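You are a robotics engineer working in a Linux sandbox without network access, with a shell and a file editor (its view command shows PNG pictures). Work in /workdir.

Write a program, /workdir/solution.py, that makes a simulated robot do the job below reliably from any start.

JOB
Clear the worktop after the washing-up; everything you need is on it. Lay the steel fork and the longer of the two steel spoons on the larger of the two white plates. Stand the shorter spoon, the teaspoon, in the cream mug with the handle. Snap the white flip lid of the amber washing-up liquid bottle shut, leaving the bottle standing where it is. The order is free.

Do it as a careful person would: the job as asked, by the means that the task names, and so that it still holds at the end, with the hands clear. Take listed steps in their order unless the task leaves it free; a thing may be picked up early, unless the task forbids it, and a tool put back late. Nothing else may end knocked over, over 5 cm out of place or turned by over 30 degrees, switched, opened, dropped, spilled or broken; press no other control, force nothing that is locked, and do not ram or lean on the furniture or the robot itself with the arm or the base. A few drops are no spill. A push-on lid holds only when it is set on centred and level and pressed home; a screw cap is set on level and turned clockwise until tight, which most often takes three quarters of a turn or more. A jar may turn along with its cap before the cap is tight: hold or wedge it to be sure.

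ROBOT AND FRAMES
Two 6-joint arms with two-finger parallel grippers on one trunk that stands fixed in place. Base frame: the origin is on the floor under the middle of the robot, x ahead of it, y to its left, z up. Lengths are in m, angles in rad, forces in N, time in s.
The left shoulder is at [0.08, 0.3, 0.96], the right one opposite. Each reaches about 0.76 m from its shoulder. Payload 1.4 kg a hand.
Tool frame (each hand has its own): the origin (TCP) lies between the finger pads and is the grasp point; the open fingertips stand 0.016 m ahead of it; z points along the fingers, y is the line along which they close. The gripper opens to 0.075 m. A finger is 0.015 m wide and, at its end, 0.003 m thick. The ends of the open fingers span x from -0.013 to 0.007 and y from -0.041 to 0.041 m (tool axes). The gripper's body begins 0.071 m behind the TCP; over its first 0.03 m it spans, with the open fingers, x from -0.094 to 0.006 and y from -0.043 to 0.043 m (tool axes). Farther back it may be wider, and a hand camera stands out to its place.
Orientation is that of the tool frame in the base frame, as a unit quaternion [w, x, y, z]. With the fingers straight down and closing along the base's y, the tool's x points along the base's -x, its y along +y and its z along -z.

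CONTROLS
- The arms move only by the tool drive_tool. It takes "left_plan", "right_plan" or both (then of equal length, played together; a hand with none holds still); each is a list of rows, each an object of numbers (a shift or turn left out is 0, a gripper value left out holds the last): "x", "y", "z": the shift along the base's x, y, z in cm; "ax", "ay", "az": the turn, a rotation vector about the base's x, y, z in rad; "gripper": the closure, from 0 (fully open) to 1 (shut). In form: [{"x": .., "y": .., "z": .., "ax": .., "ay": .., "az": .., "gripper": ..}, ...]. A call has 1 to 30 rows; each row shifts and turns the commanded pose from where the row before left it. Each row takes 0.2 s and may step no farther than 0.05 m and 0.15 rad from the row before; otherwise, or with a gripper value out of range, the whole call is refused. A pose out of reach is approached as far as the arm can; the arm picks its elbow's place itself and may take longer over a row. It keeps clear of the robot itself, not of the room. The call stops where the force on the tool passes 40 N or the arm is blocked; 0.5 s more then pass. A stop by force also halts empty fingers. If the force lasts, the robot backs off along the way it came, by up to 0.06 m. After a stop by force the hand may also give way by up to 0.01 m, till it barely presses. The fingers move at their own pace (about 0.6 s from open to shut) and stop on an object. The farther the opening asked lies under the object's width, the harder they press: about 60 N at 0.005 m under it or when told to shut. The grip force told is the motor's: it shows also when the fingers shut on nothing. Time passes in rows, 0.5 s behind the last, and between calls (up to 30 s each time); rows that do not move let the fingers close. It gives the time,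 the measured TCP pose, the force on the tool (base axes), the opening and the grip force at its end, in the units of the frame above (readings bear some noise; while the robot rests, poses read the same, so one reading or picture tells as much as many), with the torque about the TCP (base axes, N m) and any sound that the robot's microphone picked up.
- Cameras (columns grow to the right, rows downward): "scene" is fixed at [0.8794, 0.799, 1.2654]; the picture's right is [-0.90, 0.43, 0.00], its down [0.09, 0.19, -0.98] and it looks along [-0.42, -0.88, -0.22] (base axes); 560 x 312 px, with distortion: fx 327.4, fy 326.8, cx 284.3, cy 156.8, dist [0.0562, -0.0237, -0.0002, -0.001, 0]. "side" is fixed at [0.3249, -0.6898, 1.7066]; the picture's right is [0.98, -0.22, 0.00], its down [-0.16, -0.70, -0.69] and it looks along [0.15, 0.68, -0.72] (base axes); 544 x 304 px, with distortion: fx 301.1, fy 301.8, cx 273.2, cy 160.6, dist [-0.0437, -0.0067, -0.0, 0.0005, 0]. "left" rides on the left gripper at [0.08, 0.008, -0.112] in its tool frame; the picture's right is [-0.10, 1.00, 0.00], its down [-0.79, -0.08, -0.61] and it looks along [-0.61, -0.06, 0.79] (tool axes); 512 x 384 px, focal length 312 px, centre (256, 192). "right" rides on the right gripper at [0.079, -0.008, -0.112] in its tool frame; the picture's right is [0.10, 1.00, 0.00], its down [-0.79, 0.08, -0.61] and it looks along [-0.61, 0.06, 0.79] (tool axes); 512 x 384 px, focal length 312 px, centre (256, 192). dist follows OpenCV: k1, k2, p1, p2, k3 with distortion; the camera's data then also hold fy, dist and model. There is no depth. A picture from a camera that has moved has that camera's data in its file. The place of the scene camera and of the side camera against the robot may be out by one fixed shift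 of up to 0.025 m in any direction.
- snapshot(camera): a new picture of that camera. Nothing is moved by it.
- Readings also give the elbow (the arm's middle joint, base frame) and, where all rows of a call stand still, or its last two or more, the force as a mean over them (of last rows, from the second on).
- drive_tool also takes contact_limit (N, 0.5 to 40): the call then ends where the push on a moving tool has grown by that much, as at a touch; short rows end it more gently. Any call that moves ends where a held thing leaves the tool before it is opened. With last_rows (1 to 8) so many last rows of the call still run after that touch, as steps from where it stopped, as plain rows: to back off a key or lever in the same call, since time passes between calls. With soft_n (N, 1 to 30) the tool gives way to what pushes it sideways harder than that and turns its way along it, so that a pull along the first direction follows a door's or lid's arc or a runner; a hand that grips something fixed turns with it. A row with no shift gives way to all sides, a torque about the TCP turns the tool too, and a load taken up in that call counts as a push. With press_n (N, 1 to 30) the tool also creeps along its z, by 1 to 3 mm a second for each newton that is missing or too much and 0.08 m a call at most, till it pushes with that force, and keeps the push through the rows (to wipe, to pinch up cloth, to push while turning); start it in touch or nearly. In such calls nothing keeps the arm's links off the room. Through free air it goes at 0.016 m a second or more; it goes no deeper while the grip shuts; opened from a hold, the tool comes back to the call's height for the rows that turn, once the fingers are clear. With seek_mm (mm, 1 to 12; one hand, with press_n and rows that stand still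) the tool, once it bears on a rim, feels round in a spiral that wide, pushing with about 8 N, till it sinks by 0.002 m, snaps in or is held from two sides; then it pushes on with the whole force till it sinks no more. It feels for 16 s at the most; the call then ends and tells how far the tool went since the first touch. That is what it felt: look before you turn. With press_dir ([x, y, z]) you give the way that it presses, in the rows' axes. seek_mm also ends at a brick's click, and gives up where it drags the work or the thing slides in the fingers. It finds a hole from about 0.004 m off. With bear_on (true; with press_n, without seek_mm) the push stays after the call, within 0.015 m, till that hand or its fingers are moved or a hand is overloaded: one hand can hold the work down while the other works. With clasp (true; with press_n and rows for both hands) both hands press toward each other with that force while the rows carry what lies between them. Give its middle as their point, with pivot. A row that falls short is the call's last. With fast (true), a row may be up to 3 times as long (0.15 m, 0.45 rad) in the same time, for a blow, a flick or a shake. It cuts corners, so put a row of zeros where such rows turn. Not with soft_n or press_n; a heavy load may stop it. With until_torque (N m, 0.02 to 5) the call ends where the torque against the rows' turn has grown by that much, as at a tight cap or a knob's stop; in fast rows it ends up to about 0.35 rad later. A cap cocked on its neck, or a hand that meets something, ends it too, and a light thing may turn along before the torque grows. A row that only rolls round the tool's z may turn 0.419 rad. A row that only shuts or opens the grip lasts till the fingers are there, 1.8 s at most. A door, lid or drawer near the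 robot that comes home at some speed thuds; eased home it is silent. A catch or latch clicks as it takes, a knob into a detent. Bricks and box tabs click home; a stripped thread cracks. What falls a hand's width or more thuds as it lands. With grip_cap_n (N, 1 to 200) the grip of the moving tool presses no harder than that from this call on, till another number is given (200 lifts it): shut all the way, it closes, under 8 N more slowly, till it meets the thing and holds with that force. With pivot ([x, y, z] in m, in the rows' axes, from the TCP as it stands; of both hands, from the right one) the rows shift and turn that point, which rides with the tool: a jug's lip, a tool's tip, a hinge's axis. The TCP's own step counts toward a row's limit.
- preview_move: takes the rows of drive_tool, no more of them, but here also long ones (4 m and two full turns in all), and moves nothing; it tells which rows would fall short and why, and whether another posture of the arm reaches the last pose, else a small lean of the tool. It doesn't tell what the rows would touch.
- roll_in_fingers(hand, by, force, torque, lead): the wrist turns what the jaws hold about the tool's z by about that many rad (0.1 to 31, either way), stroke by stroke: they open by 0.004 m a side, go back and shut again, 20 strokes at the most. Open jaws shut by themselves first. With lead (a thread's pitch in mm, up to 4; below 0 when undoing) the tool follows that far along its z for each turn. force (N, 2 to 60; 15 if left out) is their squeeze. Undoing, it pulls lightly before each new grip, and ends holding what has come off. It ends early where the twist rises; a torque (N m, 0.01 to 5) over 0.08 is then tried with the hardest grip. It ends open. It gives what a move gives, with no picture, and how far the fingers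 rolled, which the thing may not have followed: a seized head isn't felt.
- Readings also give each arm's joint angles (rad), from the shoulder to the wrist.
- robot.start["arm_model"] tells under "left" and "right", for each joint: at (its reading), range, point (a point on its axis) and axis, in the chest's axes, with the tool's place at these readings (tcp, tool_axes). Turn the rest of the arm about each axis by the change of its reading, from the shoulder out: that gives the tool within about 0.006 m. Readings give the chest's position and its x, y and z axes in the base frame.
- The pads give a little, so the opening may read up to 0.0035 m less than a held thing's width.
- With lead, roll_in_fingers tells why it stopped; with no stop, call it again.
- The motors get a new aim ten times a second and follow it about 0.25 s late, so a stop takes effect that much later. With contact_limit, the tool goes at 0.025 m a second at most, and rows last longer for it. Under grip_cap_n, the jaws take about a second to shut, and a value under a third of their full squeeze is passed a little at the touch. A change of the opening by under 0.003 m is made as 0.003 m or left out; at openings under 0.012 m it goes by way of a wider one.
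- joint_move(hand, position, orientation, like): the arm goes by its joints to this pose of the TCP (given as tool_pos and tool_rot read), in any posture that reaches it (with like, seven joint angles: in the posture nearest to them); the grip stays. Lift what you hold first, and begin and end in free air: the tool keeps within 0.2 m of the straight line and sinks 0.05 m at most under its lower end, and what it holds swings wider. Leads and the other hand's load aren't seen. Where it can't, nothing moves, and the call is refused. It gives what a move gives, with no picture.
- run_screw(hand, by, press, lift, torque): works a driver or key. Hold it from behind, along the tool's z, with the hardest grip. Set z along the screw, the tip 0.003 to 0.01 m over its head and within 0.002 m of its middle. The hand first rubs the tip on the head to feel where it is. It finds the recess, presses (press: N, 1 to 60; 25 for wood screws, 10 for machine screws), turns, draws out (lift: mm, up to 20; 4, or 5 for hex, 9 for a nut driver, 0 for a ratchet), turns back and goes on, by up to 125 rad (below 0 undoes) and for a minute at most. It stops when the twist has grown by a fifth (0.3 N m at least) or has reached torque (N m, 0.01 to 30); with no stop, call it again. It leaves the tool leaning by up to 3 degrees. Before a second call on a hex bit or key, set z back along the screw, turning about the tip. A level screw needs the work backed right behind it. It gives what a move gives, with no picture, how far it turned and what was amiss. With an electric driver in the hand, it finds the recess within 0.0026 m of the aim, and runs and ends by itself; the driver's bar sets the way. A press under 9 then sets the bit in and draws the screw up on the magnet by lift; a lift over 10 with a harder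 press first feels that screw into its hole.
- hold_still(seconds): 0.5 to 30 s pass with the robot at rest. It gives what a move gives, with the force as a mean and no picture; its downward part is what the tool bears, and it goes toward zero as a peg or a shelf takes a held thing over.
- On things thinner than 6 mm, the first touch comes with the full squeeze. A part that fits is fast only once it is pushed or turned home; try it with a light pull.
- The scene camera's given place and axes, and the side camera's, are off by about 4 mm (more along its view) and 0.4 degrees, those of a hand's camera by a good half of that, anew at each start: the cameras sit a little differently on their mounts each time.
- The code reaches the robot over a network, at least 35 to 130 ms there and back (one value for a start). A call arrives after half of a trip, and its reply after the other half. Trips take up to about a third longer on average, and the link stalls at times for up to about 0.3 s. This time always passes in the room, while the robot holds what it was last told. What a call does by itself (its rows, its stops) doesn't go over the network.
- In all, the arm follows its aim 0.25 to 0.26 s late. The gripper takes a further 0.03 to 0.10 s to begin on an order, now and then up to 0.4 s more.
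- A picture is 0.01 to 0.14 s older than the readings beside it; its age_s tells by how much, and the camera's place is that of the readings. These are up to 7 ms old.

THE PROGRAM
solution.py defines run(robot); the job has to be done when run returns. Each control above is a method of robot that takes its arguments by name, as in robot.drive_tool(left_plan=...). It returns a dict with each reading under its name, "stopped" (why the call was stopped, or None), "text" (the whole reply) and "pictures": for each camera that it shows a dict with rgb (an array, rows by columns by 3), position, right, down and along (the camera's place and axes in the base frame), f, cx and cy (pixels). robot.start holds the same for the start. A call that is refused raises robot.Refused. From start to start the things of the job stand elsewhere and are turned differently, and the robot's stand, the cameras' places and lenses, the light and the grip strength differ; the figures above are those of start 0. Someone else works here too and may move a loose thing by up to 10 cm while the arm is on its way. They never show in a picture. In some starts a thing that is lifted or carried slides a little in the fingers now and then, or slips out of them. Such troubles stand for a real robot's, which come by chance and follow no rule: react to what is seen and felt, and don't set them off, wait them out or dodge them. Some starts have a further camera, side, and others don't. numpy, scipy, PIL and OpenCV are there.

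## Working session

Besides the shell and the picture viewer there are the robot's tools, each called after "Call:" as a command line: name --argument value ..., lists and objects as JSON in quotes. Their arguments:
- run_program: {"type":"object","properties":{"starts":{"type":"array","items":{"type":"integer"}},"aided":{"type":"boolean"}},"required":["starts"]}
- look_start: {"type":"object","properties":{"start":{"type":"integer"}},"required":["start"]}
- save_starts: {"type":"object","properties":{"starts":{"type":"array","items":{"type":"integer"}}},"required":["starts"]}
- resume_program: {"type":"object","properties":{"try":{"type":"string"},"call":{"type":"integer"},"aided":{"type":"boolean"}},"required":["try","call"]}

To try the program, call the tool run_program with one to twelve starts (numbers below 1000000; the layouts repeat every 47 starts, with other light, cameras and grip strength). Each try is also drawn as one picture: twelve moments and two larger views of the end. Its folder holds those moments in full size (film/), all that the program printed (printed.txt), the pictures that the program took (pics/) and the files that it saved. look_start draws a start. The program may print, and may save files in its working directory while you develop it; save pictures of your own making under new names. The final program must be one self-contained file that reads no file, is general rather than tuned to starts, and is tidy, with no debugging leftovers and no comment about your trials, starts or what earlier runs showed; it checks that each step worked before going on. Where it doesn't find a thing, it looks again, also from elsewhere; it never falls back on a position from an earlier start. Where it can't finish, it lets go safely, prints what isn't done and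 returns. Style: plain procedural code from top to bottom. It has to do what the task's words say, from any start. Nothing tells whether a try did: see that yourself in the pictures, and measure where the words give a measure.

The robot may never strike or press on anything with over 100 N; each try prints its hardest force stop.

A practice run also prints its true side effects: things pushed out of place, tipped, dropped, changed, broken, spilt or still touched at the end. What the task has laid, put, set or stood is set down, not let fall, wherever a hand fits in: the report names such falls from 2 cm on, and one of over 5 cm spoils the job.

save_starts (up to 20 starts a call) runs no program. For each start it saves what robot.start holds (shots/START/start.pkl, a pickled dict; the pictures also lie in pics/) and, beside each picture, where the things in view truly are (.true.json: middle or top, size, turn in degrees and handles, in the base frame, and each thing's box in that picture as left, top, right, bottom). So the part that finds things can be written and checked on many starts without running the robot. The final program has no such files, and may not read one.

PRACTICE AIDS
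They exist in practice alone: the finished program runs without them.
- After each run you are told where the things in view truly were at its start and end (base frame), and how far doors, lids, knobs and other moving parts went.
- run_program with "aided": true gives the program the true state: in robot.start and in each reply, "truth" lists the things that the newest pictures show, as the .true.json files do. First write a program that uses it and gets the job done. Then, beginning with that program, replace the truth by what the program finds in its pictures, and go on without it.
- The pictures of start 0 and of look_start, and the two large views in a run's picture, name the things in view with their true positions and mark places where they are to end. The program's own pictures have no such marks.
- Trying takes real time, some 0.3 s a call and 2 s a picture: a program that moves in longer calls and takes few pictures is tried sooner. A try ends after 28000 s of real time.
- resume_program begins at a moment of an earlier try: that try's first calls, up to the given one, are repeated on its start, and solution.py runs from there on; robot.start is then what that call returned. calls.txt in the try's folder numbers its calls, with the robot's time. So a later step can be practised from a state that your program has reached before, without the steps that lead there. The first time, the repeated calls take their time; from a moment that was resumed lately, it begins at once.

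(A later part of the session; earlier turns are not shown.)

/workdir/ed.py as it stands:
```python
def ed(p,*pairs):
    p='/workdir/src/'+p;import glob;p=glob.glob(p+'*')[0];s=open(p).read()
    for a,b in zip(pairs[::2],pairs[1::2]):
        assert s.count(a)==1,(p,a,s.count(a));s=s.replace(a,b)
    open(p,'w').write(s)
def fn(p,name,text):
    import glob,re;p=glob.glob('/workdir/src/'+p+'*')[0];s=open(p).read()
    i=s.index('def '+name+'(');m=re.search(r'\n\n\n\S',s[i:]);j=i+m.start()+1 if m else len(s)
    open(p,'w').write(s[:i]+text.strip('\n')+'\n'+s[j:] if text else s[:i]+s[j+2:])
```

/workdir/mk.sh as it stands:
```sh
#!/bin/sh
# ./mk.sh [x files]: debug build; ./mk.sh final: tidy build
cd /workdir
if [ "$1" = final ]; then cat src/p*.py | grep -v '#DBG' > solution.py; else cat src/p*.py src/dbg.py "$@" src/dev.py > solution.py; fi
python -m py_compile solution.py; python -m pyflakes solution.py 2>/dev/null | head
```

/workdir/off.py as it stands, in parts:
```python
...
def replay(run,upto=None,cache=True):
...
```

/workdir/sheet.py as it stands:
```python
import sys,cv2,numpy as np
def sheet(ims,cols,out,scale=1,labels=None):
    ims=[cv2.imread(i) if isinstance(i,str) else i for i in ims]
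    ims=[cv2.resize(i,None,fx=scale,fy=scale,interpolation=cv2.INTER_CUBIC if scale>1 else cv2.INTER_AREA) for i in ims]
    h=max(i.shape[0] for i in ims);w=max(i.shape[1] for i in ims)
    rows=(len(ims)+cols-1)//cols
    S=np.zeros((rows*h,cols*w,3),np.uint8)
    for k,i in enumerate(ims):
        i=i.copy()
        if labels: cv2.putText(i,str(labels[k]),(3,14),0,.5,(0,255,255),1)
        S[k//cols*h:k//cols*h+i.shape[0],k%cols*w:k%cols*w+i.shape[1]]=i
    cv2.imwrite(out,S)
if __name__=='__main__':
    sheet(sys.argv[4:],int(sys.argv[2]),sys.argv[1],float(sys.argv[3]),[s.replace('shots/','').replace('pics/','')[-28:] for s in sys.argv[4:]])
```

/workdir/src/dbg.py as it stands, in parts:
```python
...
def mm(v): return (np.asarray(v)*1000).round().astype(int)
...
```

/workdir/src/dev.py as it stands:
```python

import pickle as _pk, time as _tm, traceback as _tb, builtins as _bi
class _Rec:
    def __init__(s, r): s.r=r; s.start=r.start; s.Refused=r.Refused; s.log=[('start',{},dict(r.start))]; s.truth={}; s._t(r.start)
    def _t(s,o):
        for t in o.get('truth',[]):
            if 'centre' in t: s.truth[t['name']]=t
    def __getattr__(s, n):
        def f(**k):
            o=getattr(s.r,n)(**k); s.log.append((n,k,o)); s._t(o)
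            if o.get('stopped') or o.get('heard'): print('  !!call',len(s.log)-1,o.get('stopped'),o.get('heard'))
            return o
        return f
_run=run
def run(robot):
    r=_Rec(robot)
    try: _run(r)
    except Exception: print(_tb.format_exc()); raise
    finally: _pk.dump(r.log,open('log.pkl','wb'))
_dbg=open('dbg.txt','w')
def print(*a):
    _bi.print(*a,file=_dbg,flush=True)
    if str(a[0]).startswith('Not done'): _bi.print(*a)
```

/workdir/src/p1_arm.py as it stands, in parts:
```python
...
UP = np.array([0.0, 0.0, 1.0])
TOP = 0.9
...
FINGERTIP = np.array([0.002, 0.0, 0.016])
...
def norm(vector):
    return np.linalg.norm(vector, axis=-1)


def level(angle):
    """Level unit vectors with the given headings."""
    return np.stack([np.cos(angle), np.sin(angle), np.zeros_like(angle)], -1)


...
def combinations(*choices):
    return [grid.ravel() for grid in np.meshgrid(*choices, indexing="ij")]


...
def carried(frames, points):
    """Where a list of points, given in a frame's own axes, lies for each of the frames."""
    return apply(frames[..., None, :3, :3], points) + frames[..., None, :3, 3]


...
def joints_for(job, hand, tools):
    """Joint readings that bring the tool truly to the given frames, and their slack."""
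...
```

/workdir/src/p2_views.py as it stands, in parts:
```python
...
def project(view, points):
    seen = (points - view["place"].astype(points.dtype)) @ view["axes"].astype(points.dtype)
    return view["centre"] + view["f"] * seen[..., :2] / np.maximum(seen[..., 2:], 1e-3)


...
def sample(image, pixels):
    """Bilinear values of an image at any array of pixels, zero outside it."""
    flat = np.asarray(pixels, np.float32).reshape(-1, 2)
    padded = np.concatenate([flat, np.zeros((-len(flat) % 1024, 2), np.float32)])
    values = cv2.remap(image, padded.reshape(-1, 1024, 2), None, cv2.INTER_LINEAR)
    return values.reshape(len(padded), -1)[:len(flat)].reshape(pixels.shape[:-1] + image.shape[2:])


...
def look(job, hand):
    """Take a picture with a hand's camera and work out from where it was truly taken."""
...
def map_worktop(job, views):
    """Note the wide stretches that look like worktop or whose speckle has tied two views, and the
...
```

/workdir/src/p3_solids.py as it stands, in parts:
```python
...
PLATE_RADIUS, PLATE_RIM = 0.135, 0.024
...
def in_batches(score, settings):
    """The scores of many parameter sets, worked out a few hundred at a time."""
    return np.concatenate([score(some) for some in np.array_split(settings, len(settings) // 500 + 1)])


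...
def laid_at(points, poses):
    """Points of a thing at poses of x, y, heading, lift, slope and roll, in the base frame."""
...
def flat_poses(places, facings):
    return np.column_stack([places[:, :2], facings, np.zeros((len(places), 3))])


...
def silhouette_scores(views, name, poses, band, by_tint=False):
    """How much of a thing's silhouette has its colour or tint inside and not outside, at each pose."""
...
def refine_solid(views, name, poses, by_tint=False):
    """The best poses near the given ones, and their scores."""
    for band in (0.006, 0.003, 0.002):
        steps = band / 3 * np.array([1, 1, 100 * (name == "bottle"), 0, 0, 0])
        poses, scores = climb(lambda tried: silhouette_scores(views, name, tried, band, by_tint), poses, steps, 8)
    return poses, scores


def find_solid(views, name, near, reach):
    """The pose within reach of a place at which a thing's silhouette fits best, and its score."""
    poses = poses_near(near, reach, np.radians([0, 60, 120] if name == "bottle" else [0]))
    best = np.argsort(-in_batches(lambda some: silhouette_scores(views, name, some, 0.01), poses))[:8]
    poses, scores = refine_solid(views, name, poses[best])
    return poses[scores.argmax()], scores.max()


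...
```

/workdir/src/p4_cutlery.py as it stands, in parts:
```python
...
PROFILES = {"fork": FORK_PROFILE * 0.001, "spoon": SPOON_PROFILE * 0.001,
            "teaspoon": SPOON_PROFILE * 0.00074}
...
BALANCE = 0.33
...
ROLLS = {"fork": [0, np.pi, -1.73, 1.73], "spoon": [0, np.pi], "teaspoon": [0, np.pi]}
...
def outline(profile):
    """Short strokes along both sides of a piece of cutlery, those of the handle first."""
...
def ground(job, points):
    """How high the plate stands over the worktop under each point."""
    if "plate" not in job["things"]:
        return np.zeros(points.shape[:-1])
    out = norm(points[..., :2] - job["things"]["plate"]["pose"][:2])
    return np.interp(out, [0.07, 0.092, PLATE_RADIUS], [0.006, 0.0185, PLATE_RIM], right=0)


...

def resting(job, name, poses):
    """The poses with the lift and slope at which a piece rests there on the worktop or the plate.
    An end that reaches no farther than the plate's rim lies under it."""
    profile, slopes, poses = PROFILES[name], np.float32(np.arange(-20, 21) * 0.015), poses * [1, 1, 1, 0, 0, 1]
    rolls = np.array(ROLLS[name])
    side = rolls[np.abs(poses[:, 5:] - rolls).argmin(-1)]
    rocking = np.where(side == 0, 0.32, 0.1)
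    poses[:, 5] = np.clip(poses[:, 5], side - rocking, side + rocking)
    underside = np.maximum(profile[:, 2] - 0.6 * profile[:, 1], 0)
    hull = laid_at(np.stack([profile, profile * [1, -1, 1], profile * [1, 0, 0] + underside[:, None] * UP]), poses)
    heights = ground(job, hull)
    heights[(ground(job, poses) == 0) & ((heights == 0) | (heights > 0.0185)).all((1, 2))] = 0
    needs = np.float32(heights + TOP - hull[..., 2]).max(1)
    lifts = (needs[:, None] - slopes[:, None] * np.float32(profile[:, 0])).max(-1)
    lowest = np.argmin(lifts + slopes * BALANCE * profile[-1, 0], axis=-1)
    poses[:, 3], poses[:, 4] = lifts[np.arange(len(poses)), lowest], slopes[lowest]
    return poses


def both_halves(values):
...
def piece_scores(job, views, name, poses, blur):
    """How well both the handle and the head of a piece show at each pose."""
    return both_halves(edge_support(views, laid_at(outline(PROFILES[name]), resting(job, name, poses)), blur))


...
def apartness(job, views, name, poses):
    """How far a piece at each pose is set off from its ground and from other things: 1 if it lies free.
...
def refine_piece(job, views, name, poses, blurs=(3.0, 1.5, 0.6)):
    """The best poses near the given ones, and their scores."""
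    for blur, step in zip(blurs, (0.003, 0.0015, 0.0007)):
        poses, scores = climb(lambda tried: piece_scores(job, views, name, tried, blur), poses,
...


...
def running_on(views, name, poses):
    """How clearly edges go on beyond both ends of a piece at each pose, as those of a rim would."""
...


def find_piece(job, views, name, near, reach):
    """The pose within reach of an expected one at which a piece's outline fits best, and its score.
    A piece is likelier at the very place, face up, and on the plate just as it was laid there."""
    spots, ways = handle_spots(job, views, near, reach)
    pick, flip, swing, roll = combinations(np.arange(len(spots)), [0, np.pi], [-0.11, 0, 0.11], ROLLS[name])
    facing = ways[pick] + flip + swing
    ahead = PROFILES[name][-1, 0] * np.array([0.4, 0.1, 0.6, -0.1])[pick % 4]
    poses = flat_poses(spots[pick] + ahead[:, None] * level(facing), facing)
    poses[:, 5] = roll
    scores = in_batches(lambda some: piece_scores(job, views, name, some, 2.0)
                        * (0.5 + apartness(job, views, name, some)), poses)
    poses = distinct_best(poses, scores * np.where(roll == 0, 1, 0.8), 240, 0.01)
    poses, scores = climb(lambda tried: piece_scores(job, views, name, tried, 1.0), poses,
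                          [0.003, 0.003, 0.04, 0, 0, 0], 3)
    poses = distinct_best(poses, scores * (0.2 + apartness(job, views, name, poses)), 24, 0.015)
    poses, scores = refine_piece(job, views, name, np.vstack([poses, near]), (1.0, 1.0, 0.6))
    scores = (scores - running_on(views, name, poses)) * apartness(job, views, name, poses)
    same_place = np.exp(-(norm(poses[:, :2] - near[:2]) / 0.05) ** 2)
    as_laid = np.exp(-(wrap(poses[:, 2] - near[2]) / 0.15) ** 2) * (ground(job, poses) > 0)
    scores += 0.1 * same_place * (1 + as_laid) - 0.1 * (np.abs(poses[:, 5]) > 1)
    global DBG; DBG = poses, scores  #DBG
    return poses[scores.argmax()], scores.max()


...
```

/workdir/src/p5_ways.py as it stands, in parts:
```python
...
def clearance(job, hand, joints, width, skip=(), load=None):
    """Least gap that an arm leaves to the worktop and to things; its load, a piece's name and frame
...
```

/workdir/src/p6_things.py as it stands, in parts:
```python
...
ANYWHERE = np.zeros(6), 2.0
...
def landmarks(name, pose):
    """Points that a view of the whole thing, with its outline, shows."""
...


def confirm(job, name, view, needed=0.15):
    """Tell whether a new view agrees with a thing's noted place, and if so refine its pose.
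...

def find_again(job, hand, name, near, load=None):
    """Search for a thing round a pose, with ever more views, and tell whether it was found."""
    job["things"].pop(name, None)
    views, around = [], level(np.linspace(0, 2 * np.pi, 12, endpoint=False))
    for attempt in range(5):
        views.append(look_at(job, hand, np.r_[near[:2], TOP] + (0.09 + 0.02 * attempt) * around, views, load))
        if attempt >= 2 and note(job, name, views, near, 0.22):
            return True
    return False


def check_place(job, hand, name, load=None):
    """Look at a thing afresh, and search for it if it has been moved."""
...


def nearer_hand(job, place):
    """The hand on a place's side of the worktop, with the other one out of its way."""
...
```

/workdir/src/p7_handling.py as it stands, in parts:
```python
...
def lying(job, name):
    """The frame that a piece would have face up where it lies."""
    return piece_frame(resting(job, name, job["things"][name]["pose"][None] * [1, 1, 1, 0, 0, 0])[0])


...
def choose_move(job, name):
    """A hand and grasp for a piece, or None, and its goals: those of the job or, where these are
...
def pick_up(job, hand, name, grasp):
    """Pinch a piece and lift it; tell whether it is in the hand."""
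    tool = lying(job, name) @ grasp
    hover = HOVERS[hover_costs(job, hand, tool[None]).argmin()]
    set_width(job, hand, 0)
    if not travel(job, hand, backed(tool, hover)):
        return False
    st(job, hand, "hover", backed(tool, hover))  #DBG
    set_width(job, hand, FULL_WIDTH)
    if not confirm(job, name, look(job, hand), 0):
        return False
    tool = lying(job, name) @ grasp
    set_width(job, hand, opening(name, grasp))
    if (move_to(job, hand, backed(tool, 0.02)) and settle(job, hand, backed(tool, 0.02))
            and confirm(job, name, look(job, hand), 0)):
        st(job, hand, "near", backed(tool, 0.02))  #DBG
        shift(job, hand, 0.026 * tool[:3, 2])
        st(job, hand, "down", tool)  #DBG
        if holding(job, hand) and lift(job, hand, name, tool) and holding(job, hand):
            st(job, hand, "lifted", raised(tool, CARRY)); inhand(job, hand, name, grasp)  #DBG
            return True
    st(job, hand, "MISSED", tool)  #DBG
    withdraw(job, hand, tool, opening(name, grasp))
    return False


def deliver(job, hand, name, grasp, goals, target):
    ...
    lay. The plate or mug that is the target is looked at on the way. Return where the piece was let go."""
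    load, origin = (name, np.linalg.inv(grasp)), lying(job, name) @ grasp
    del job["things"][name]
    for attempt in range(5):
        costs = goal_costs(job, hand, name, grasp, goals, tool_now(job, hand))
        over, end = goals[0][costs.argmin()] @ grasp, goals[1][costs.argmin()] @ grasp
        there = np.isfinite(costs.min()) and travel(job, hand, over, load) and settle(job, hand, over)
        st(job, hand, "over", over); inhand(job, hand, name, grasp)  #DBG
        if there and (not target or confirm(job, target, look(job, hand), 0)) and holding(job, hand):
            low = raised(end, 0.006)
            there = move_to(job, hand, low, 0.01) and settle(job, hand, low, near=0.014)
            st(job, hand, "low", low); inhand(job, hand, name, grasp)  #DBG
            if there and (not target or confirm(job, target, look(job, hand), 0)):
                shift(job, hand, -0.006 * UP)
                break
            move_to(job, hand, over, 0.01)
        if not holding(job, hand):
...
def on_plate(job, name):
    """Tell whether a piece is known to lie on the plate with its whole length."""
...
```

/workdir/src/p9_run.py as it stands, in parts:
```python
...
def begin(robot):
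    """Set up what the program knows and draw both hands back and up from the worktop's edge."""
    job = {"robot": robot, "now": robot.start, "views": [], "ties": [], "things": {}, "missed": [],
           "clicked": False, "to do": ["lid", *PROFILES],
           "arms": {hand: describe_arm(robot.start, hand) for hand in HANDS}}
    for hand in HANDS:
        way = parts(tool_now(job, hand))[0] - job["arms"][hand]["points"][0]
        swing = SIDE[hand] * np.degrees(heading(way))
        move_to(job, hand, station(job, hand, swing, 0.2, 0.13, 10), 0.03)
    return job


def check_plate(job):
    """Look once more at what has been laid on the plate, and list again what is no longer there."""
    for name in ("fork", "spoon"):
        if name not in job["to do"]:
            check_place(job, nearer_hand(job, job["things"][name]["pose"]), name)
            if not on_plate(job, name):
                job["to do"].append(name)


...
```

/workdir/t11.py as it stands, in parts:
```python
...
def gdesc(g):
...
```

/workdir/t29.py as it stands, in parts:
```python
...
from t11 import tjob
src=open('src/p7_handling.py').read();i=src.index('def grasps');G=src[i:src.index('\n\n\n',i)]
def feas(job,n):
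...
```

View /workdir/v/a.png

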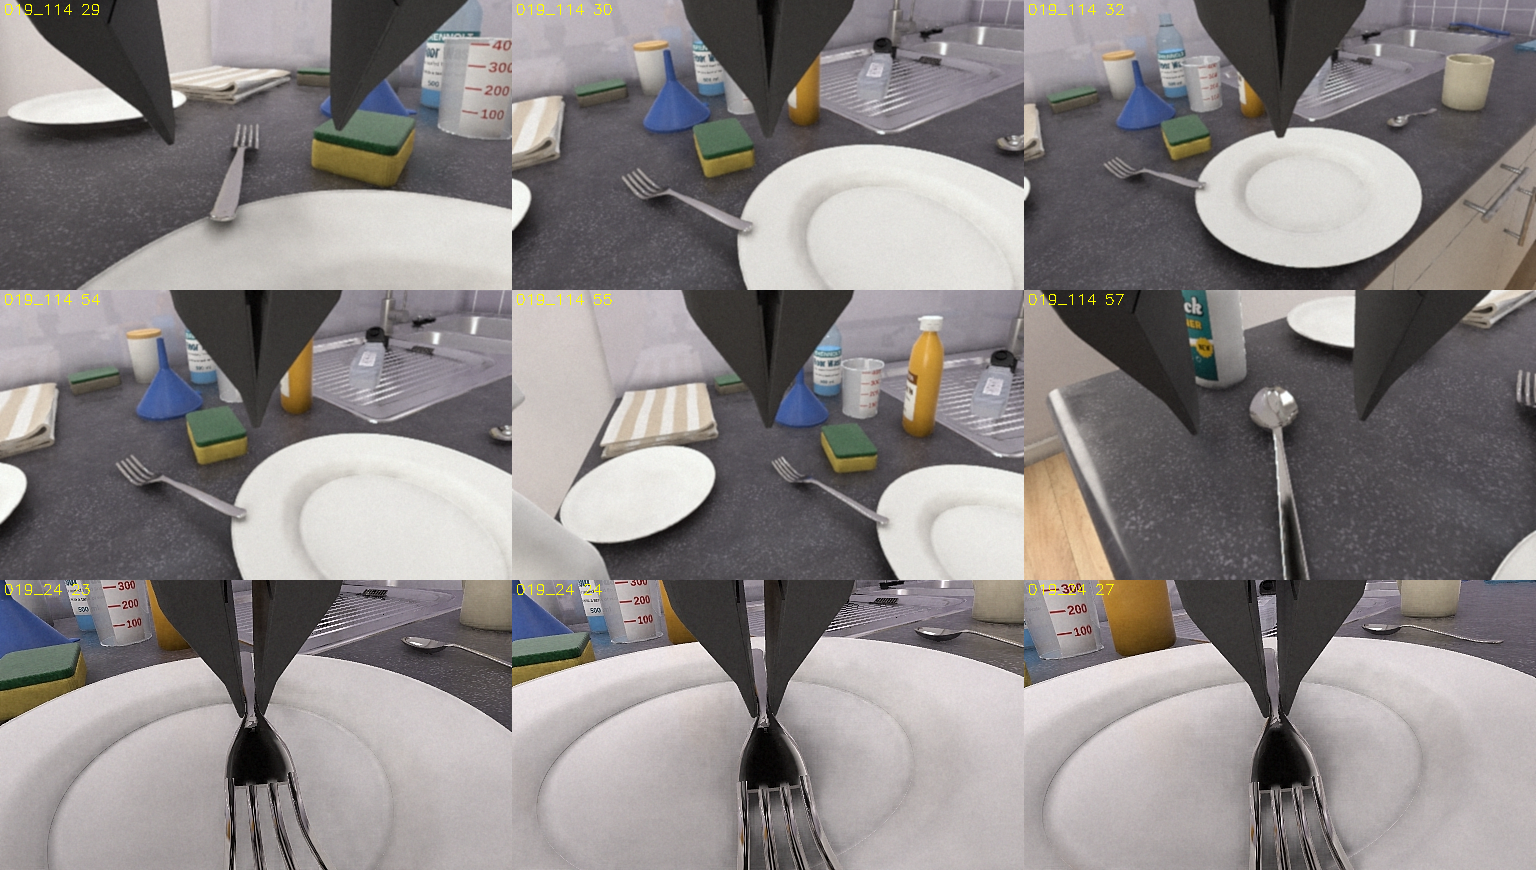

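```bash
cd /workdir && export OMP_NUM_THREADS=1 OPENBLAS_NUM_THREADS=1 && head -1 runs/019_start24/dbg.txt; grep -h "confirm plate" runs/01[6789]*/dbg.txt | awk '$(NF-2)>=.15{print $NF}' | sort -n | head -30 | tr '\n' ' '; cat > t43.py <<'E'
from off import *
job=replay('runs/019_start24',70);V=job['views'];b=find_solid(V[:12],'plate',*ANYWHERE)[0];b=refine_solid(V[:12],'plate',b[None],True)[0][0];ims=[];print(b)
for k in(23,24,25):
    v=V[k];im=v['rgb'][:,:,::-1].copy();print(k,v['place'],silhouette_scores([v],'plate',b[None],.018,True),sample(v['free'],project(v,landmarks('plate',b))).mean()/255,[(int(b_),len(px)) for a,b_,px,_ in job['ties'] if a==k],mm(v['error'][:3]),np.degrees(v['error'][3:]).round(1))
    for r,c in((-.018,(0,0,255)),(0,(0,255,0)),(.018,(255,0,0))):
        for x in project(v,np.r_[b[:2],TOP+PLATE_RIM]+(PLATE_RADIUS+r)*level(np.linspace(0,6.28,37))):
            if abs(x).max()<1e3: cv2.circle(im,tuple(int(u) for u in x),2,c,-1)
    ims.append(im[::-1,::-1])
cv2.imwrite('v/a.png',np.hstack(ims))
E
python t43.py
```

```text
note plate [ 0.5  -0.03  0.    0.    0.    0.  ] 0.72 v0+12
0.16 0.17 0.25 0.26 0.27 0.32 0.39 0.43 0.44 0.44 0.46 0.5 0.51 0.53 0.54 0.56 0.57 0.57 0.6 0.6 0.6 0.61 0.61 0.61 0.61 0.63 0.65 0.66 0.67 0.68 [ 0.503 -0.032  0.     0.     0.     0.   ]
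23 [0.381 0.021 1.015] [0.298] 0.3055555555555556 [] [-3 11 -8] [ 2.   2.8 -0.8]
24 [0.377 0.026 0.982] [0.184] 0.25 [] [-3 11 -9] [ 2.1  2.8 -0.8]
25 [0.174 0.245 1.178] [0.562] 1.0 [(3, 18), (2, 18), (4, 14), (5, 6)] [-3  7 -8] [ 1.7  2.7 -0.8]
```

View /workdir/v/a.png

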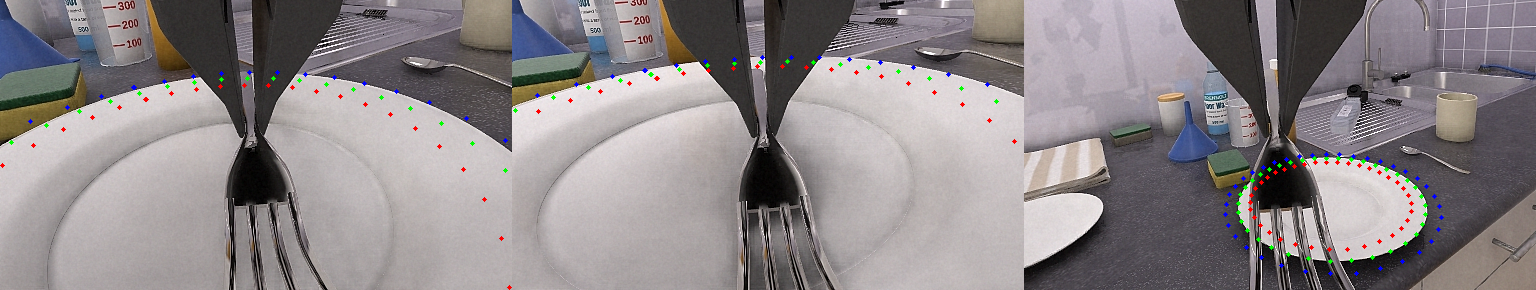

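```bash
cd /workdir && export OMP_NUM_THREADS=1 OPENBLAS_NUM_THREADS=1 && python - <<'E'
from ed import *
ed('p6','''def find_again(''','''def still_there(job, hand, name):
    """Look from close by whether a thing is still at its place. Such a picture shows little, so it does
    not count against a place that was doubted before and then borne out by a fuller look."""
    place = job["things"][name]["pose"][:2]
    if confirm(job, name, look(job, hand), 0):
        return True
    job["doubted"].append(place)
    return (norm(job["doubted"] - place) < 0.015).sum() > 1


def find_again(''')
s=open('src/p7_handling.py').read()
s=s.replace('confirm(job, name, look(job, hand), 0)','still_there(job, hand, name)').replace('confirm(job, target, look(job, hand), 0)','still_there(job, hand, target)')
open('src/p7_handling.py','w').write(s)
ed('p7','* [1, 1, 1, 0, 0, 0])[0])','* [1, 1, 1, 1, 0, 0])[0])')
ed('p9','''"things": {}, "missed": [],
           "clicked": False,''','''"things": {}, "missed": [],
           "doubted": [], "clicked": False,''')
fn('p9','check_plate','''def check_plate(job):
    """Look once more at the plate and what has been laid on it, and list again what is no longer there."""
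    laid = [name for name in ("fork", "spoon") if name not in job["to do"]]
    for name in ["plate", *laid]:
        if name in job["things"]:
            check_place(job, nearer_hand(job, job["things"][name]["pose"]), name)
    job["to do"] += [name for name in laid if not on_plate(job, name)]
''')
fn('p4','resting','''def resting(job, name, poses):
    """The poses with the lift and slope at which a piece rests there on the worktop or the plate.
    An end that reaches no farther than the plate's rim lies under it, unless the given pose is lifted."""
    profile, slopes, rolls = PROFILES[name], np.float32(np.arange(-20, 21) * 0.015), np.array(ROLLS[name])
    given, poses = poses[:, 3], poses * [1, 1, 1, 0, 0, 1]
    side = rolls[np.abs(poses[:, 5:] - rolls).argmin(-1)]
    rocking = np.where(side == 0, 0.32, 0.1)
    poses[:, 5] = np.clip(poses[:, 5], side - rocking, side + rocking)
    underside = np.maximum(profile[:, 2] - 0.6 * profile[:, 1], 0)
    hull = laid_at(np.stack([profile, profile * [1, -1, 1], profile * [1, 0, 0] + underside[:, None] * UP]), poses)
    heights, depths = ground(job, hull), TOP - hull[..., 2]
    low = (given < depths.max((1, 2)) + 0.002) & (ground(job, poses) == 0)
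    heights[low & ((heights == 0) | (heights > 0.0185)).all((1, 2))] = 0
    needs = np.float32(heights + depths).max(1)
    lifts = (needs[:, None] - slopes[:, None] * np.float32(profile[:, 0])).max(-1)
    lowest = np.argmin(lifts + slopes * BALANCE * profile[-1, 0], axis=-1)
    poses[:, 3], poses[:, 4] = lifts[np.arange(len(poses)), lowest], slopes[lowest]
    return poses
''')
ed('p4','''    poses[:, 5] = roll
''','''    poses[:, 3], poses[:, 5] = PLATE_RIM * (pick // 4 % 2), roll
''')
E
python - <<'E'
from off import *
import off
job=replay('runs/019_start114',70);V=job['views'];job['things']={};map_worktop(job,V[:12]);job['things']['plate']={'pose':find_solid(V[:12],'plate',*ANYWHERE)[0]}
for a in(26,30,34,54):
    job['things'].pop('fork',0);p,s=find_piece(job,V[a:a+3],'fork',np.array([.62,.1,.3,0,0,0]),.22);P,S=off.DBG;print(p,s.round(2),P[np.argsort(-S)[1]],np.sort(S)[-2].round(2))
    if a<50: job['things']['fork']={'pose':p,'views':V[a:a+3]};confirm(job,'fork',V[a+3],0);print(job['things']['fork']['pose'])
job['missed']=[]
for n in('mug','bottle'): job['things'][n]={'pose':find_solid(V[:12],n,*ANYWHERE)[0]}
job['things']['fork']={'pose':p};c,g,t=choose_move(job,'fork');print(c[0],gdesc(c[1]),t,carried(lying(job,'fork')@c[1],FINGERTIP[None]),clearance(job,c[0],joints_for(job,c[0],lying(job,'fork')@c[1])[0],.025,('fork',)))
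E
```

```text
[0.634 0.119 0.514 0.001 0.    0.24 ] 0.57 [0.628 0.116 0.542 0.001 0.015 0.32 ] 0.55
  confirm fork v69 [0 1 0] seen 1.0 score 0.11
[0.634 0.119 0.514 0.001 0.    0.24 ]
[ 0.633  0.116  0.552 -0.     0.     0.12 ] 0.65 [ 0.634  0.116  0.547 -0.     0.     0.148] 0.65
  confirm fork v69 [  5   2 -20] seen 0.96 score 0.06
[ 0.633  0.116  0.552 -0.     0.     0.12 ]
[ 0.633  0.116  0.548 -0.     0.     0.148] 0.64 [ 0.633  0.116  0.552 -0.     0.     0.124] 0.64
  confirm fork v69 [ 2  2 10] seen 0.96 score 0.05
[ 0.633  0.116  0.548 -0.     0.     0.148]
[0.634 0.116 0.558 0.    0.    0.152] 0.66 [0.634 0.116 0.55  0.    0.    0.152] 0.66
left H t40 b-9 s-15 plate [[0.629 0.111 0.901]] 0.011283196802949425
```

```bash
cd /workdir && export OMP_NUM_THREADS=1 OPENBLAS_NUM_THREADS=1 && cat > t44.py <<'E'
from off import *
import off
job=replay('runs/019_start114',70);V=job['views'];job['things']={};map_worktop(job,V[:12]);job['things']['plate']={'pose':find_solid(V[:12],'plate',*ANYWHERE)[0]}
x,y,f=combinations(np.arange(.6,.645,.003),np.arange(.095,.13,.003),np.arange(.35,.7,.04));P=flat_poses(np.c_[x,y],f);P[:,3]=.024
for a in(26,30):
    W=V[a:a+3];R=resting(job,'fork',P);Q=P[R[:,3]>.003];S=in_batches(lambda s:piece_scores(job,W,'fork',s,1.),Q);q,s=refine_piece(job,W,'fork',Q[np.argsort(-S)[:5]],(1,1,.6));print(q[s.argmax()],s.max(),apartness(job,W,'fork',q)[s.argmax()],running_on(W,'fork',q)[s.argmax()])
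q=q[s.argmax()];ims=[]
for v in V[29:33]:
    im=cv2.resize(v['rgb'][:,:,::-1].copy(),None,fx=3,fy=3,interpolation=cv2.INTER_CUBIC)
    for pp,col in((q,(0,0,255)),(np.array([0.633,0.116,0.552,0,0,.12]),(0,255,0))):
        px=project(v,laid_at(outline(PROFILES['fork']),pp))*3+1
        for x,y in px: cv2.circle(im,tuple(int(u) for u in x),2,col,-1)
    c=px.reshape(-1,2).mean(0).astype(int);im=cv2.copyMakeBorder(im,600,600,600,600,cv2.BORDER_CONSTANT)[c[1]+400:c[1]+800,c[0]+350:c[0]+850];ims.append(cv2.resize(im,(375,300),interpolation=cv2.INTER_AREA)[::-1,::-1])
cv2.imwrite('v/a.png',np.hstack(ims))
E
python t44.py
```

```text
[ 0.623  0.121  0.43   0.01  -0.15   0.18 ] 0.6830798 1.0 0.0
[ 0.624  0.122  0.432  0.01  -0.15   0.152] 0.7063207 1.0 0.0
```

```bash
cd /workdir && export OMP_NUM_THREADS=1 OPENBLAS_NUM_THREADS=1 && python - <<'E'
from ed import *
ed('p4','''    poses[:, 3], poses[:, 5] = PLATE_RIM * (pick // 4 % 2), roll
''','''    poses[:, 5] = roll
''','''    poses, scores = refine_piece(job, views, name, np.vstack([poses, near]), (1.0, 1.0, 0.6))
''','''    propped = refine_piece(job, views, name, poses[:4] + [0, 0, 0, PLATE_RIM, 0, 0])[0]
    poses, scores = refine_piece(job, views, name, np.vstack([poses, propped, near]), (1.0, 1.0, 0.6))
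''')
E
python - <<'E'
from off import *
import off
job=replay('runs/019_start114',70);V=job['views'];job['things']={};map_worktop(job,V[:12]);job['things']['plate']={'pose':find_solid(V[:12],'plate',*ANYWHERE)[0]}
for a in(26,30,34,54):
    job['things'].pop('fork',0);p,s=find_piece(job,V[a:a+3],'fork',np.array([.62,.1,.3,0,0,0]),.22);P,S=off.DBG;print(p,s.round(2))
    if a<50: job['things']['fork']={'pose':p,'views':V[a:a+3]};confirm(job,'fork',V[a+3],0)
job['missed']=[]
for n in('mug','bottle'): job['things'][n]={'pose':find_solid(V[:12],n,*ANYWHERE)[0]}
job['things']['fork']={'pose':p};c,g,t=choose_move(job,'fork');print(c[0],gdesc(c[1]),t,carried(lying(job,'fork')@c[1],FINGERTIP[None]),clearance(job,c[0],joints_for(job,c[0],lying(job,'fork')@c[1])[0],.025,('fork',)))
E
timeout 480 python t35.py 018_36 018_83 016_26 015_19 015_20 015_21 014_13 017_31 017_34 2>&1 | sed 's/[fs]P [^|]*| *//g'
```

```text
[ 0.624  0.122  0.435  0.01  -0.15   0.152] 0.77
  confirm fork v69 [ -4  -1 -10] seen 1.0 score 0.35
[ 0.624  0.121  0.433  0.01  -0.15   0.156] 0.79
  confirm fork v69 [-4 -1  0] seen 1.0 score 0.31
[ 0.624  0.122  0.438  0.01  -0.15   0.16 ] 0.78
  confirm fork v69 [  0   1 -11] seen 1.0 score 0.33
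[ 0.623  0.121  0.434  0.01  -0.15   0.156] 0.78
left H t40 b-9 s-37 plate [[0.599 0.109 0.914]] 0.02730374003911038
018_36: f 3(4) 0.79(0.68) | 
018_83: s 4(2) 0.78(0.68) | t 2(2) 0.89(0.84) | 
016_26: f 3(14) 0.87(0.52) | s 3(3) 0.93(0.93) | 
015_19: s 3(3) 0.86(0.78) | 
015_20: f 2(5) 0.87(0.86) | f 2(7) 0.97(0.63) | f 1(1) 0.88(0.87) | t 1(1) 0.88(0.88) | 
015_21: f 1(3) 0.94(0.86) | 
014_13: f 1(1) 0.92(0.84) | f 1(1) 0.95(0.94) | f 2(2) 0.90(0.90) | f 1(1) 0.91(0.91) | fR175 2(1) 0.79(0.80) | fR175 2(2) 0.79(0.79) | fR175 3(2) 0.78(0.82) | s 1(1) 0.89(0.88) | 
017_31: f 2(3) 0.85(0.85) | f 1(2) 0.80(0.70) | f 1(4) 0.81(0.81) | 
017_34: f 2(1) 0.92(0.83) | s 2(1) 0.87(0.87) | 
```

```bash
cd /workdir && export OMP_NUM_THREADS=1 OPENBLAS_NUM_THREADS=1 && python dry.py 0 8 22 && ./mk.sh && echo built
```

```text
0 fo l B t20 b-9 s-14 p; sp l B t20 b-4 s-11 p; te r H t30 b0 s-32 m;
8 fo l H t10 b-9 s-13 p; sp l H t-10 b9 s-7 p; te r B t-10 b0 s-17 m;
22 fo l B t-0 b-9 s-16 p; sp l B t-10 b-15 s6 p; te r B t-20 b0 s-26 m;
built
```

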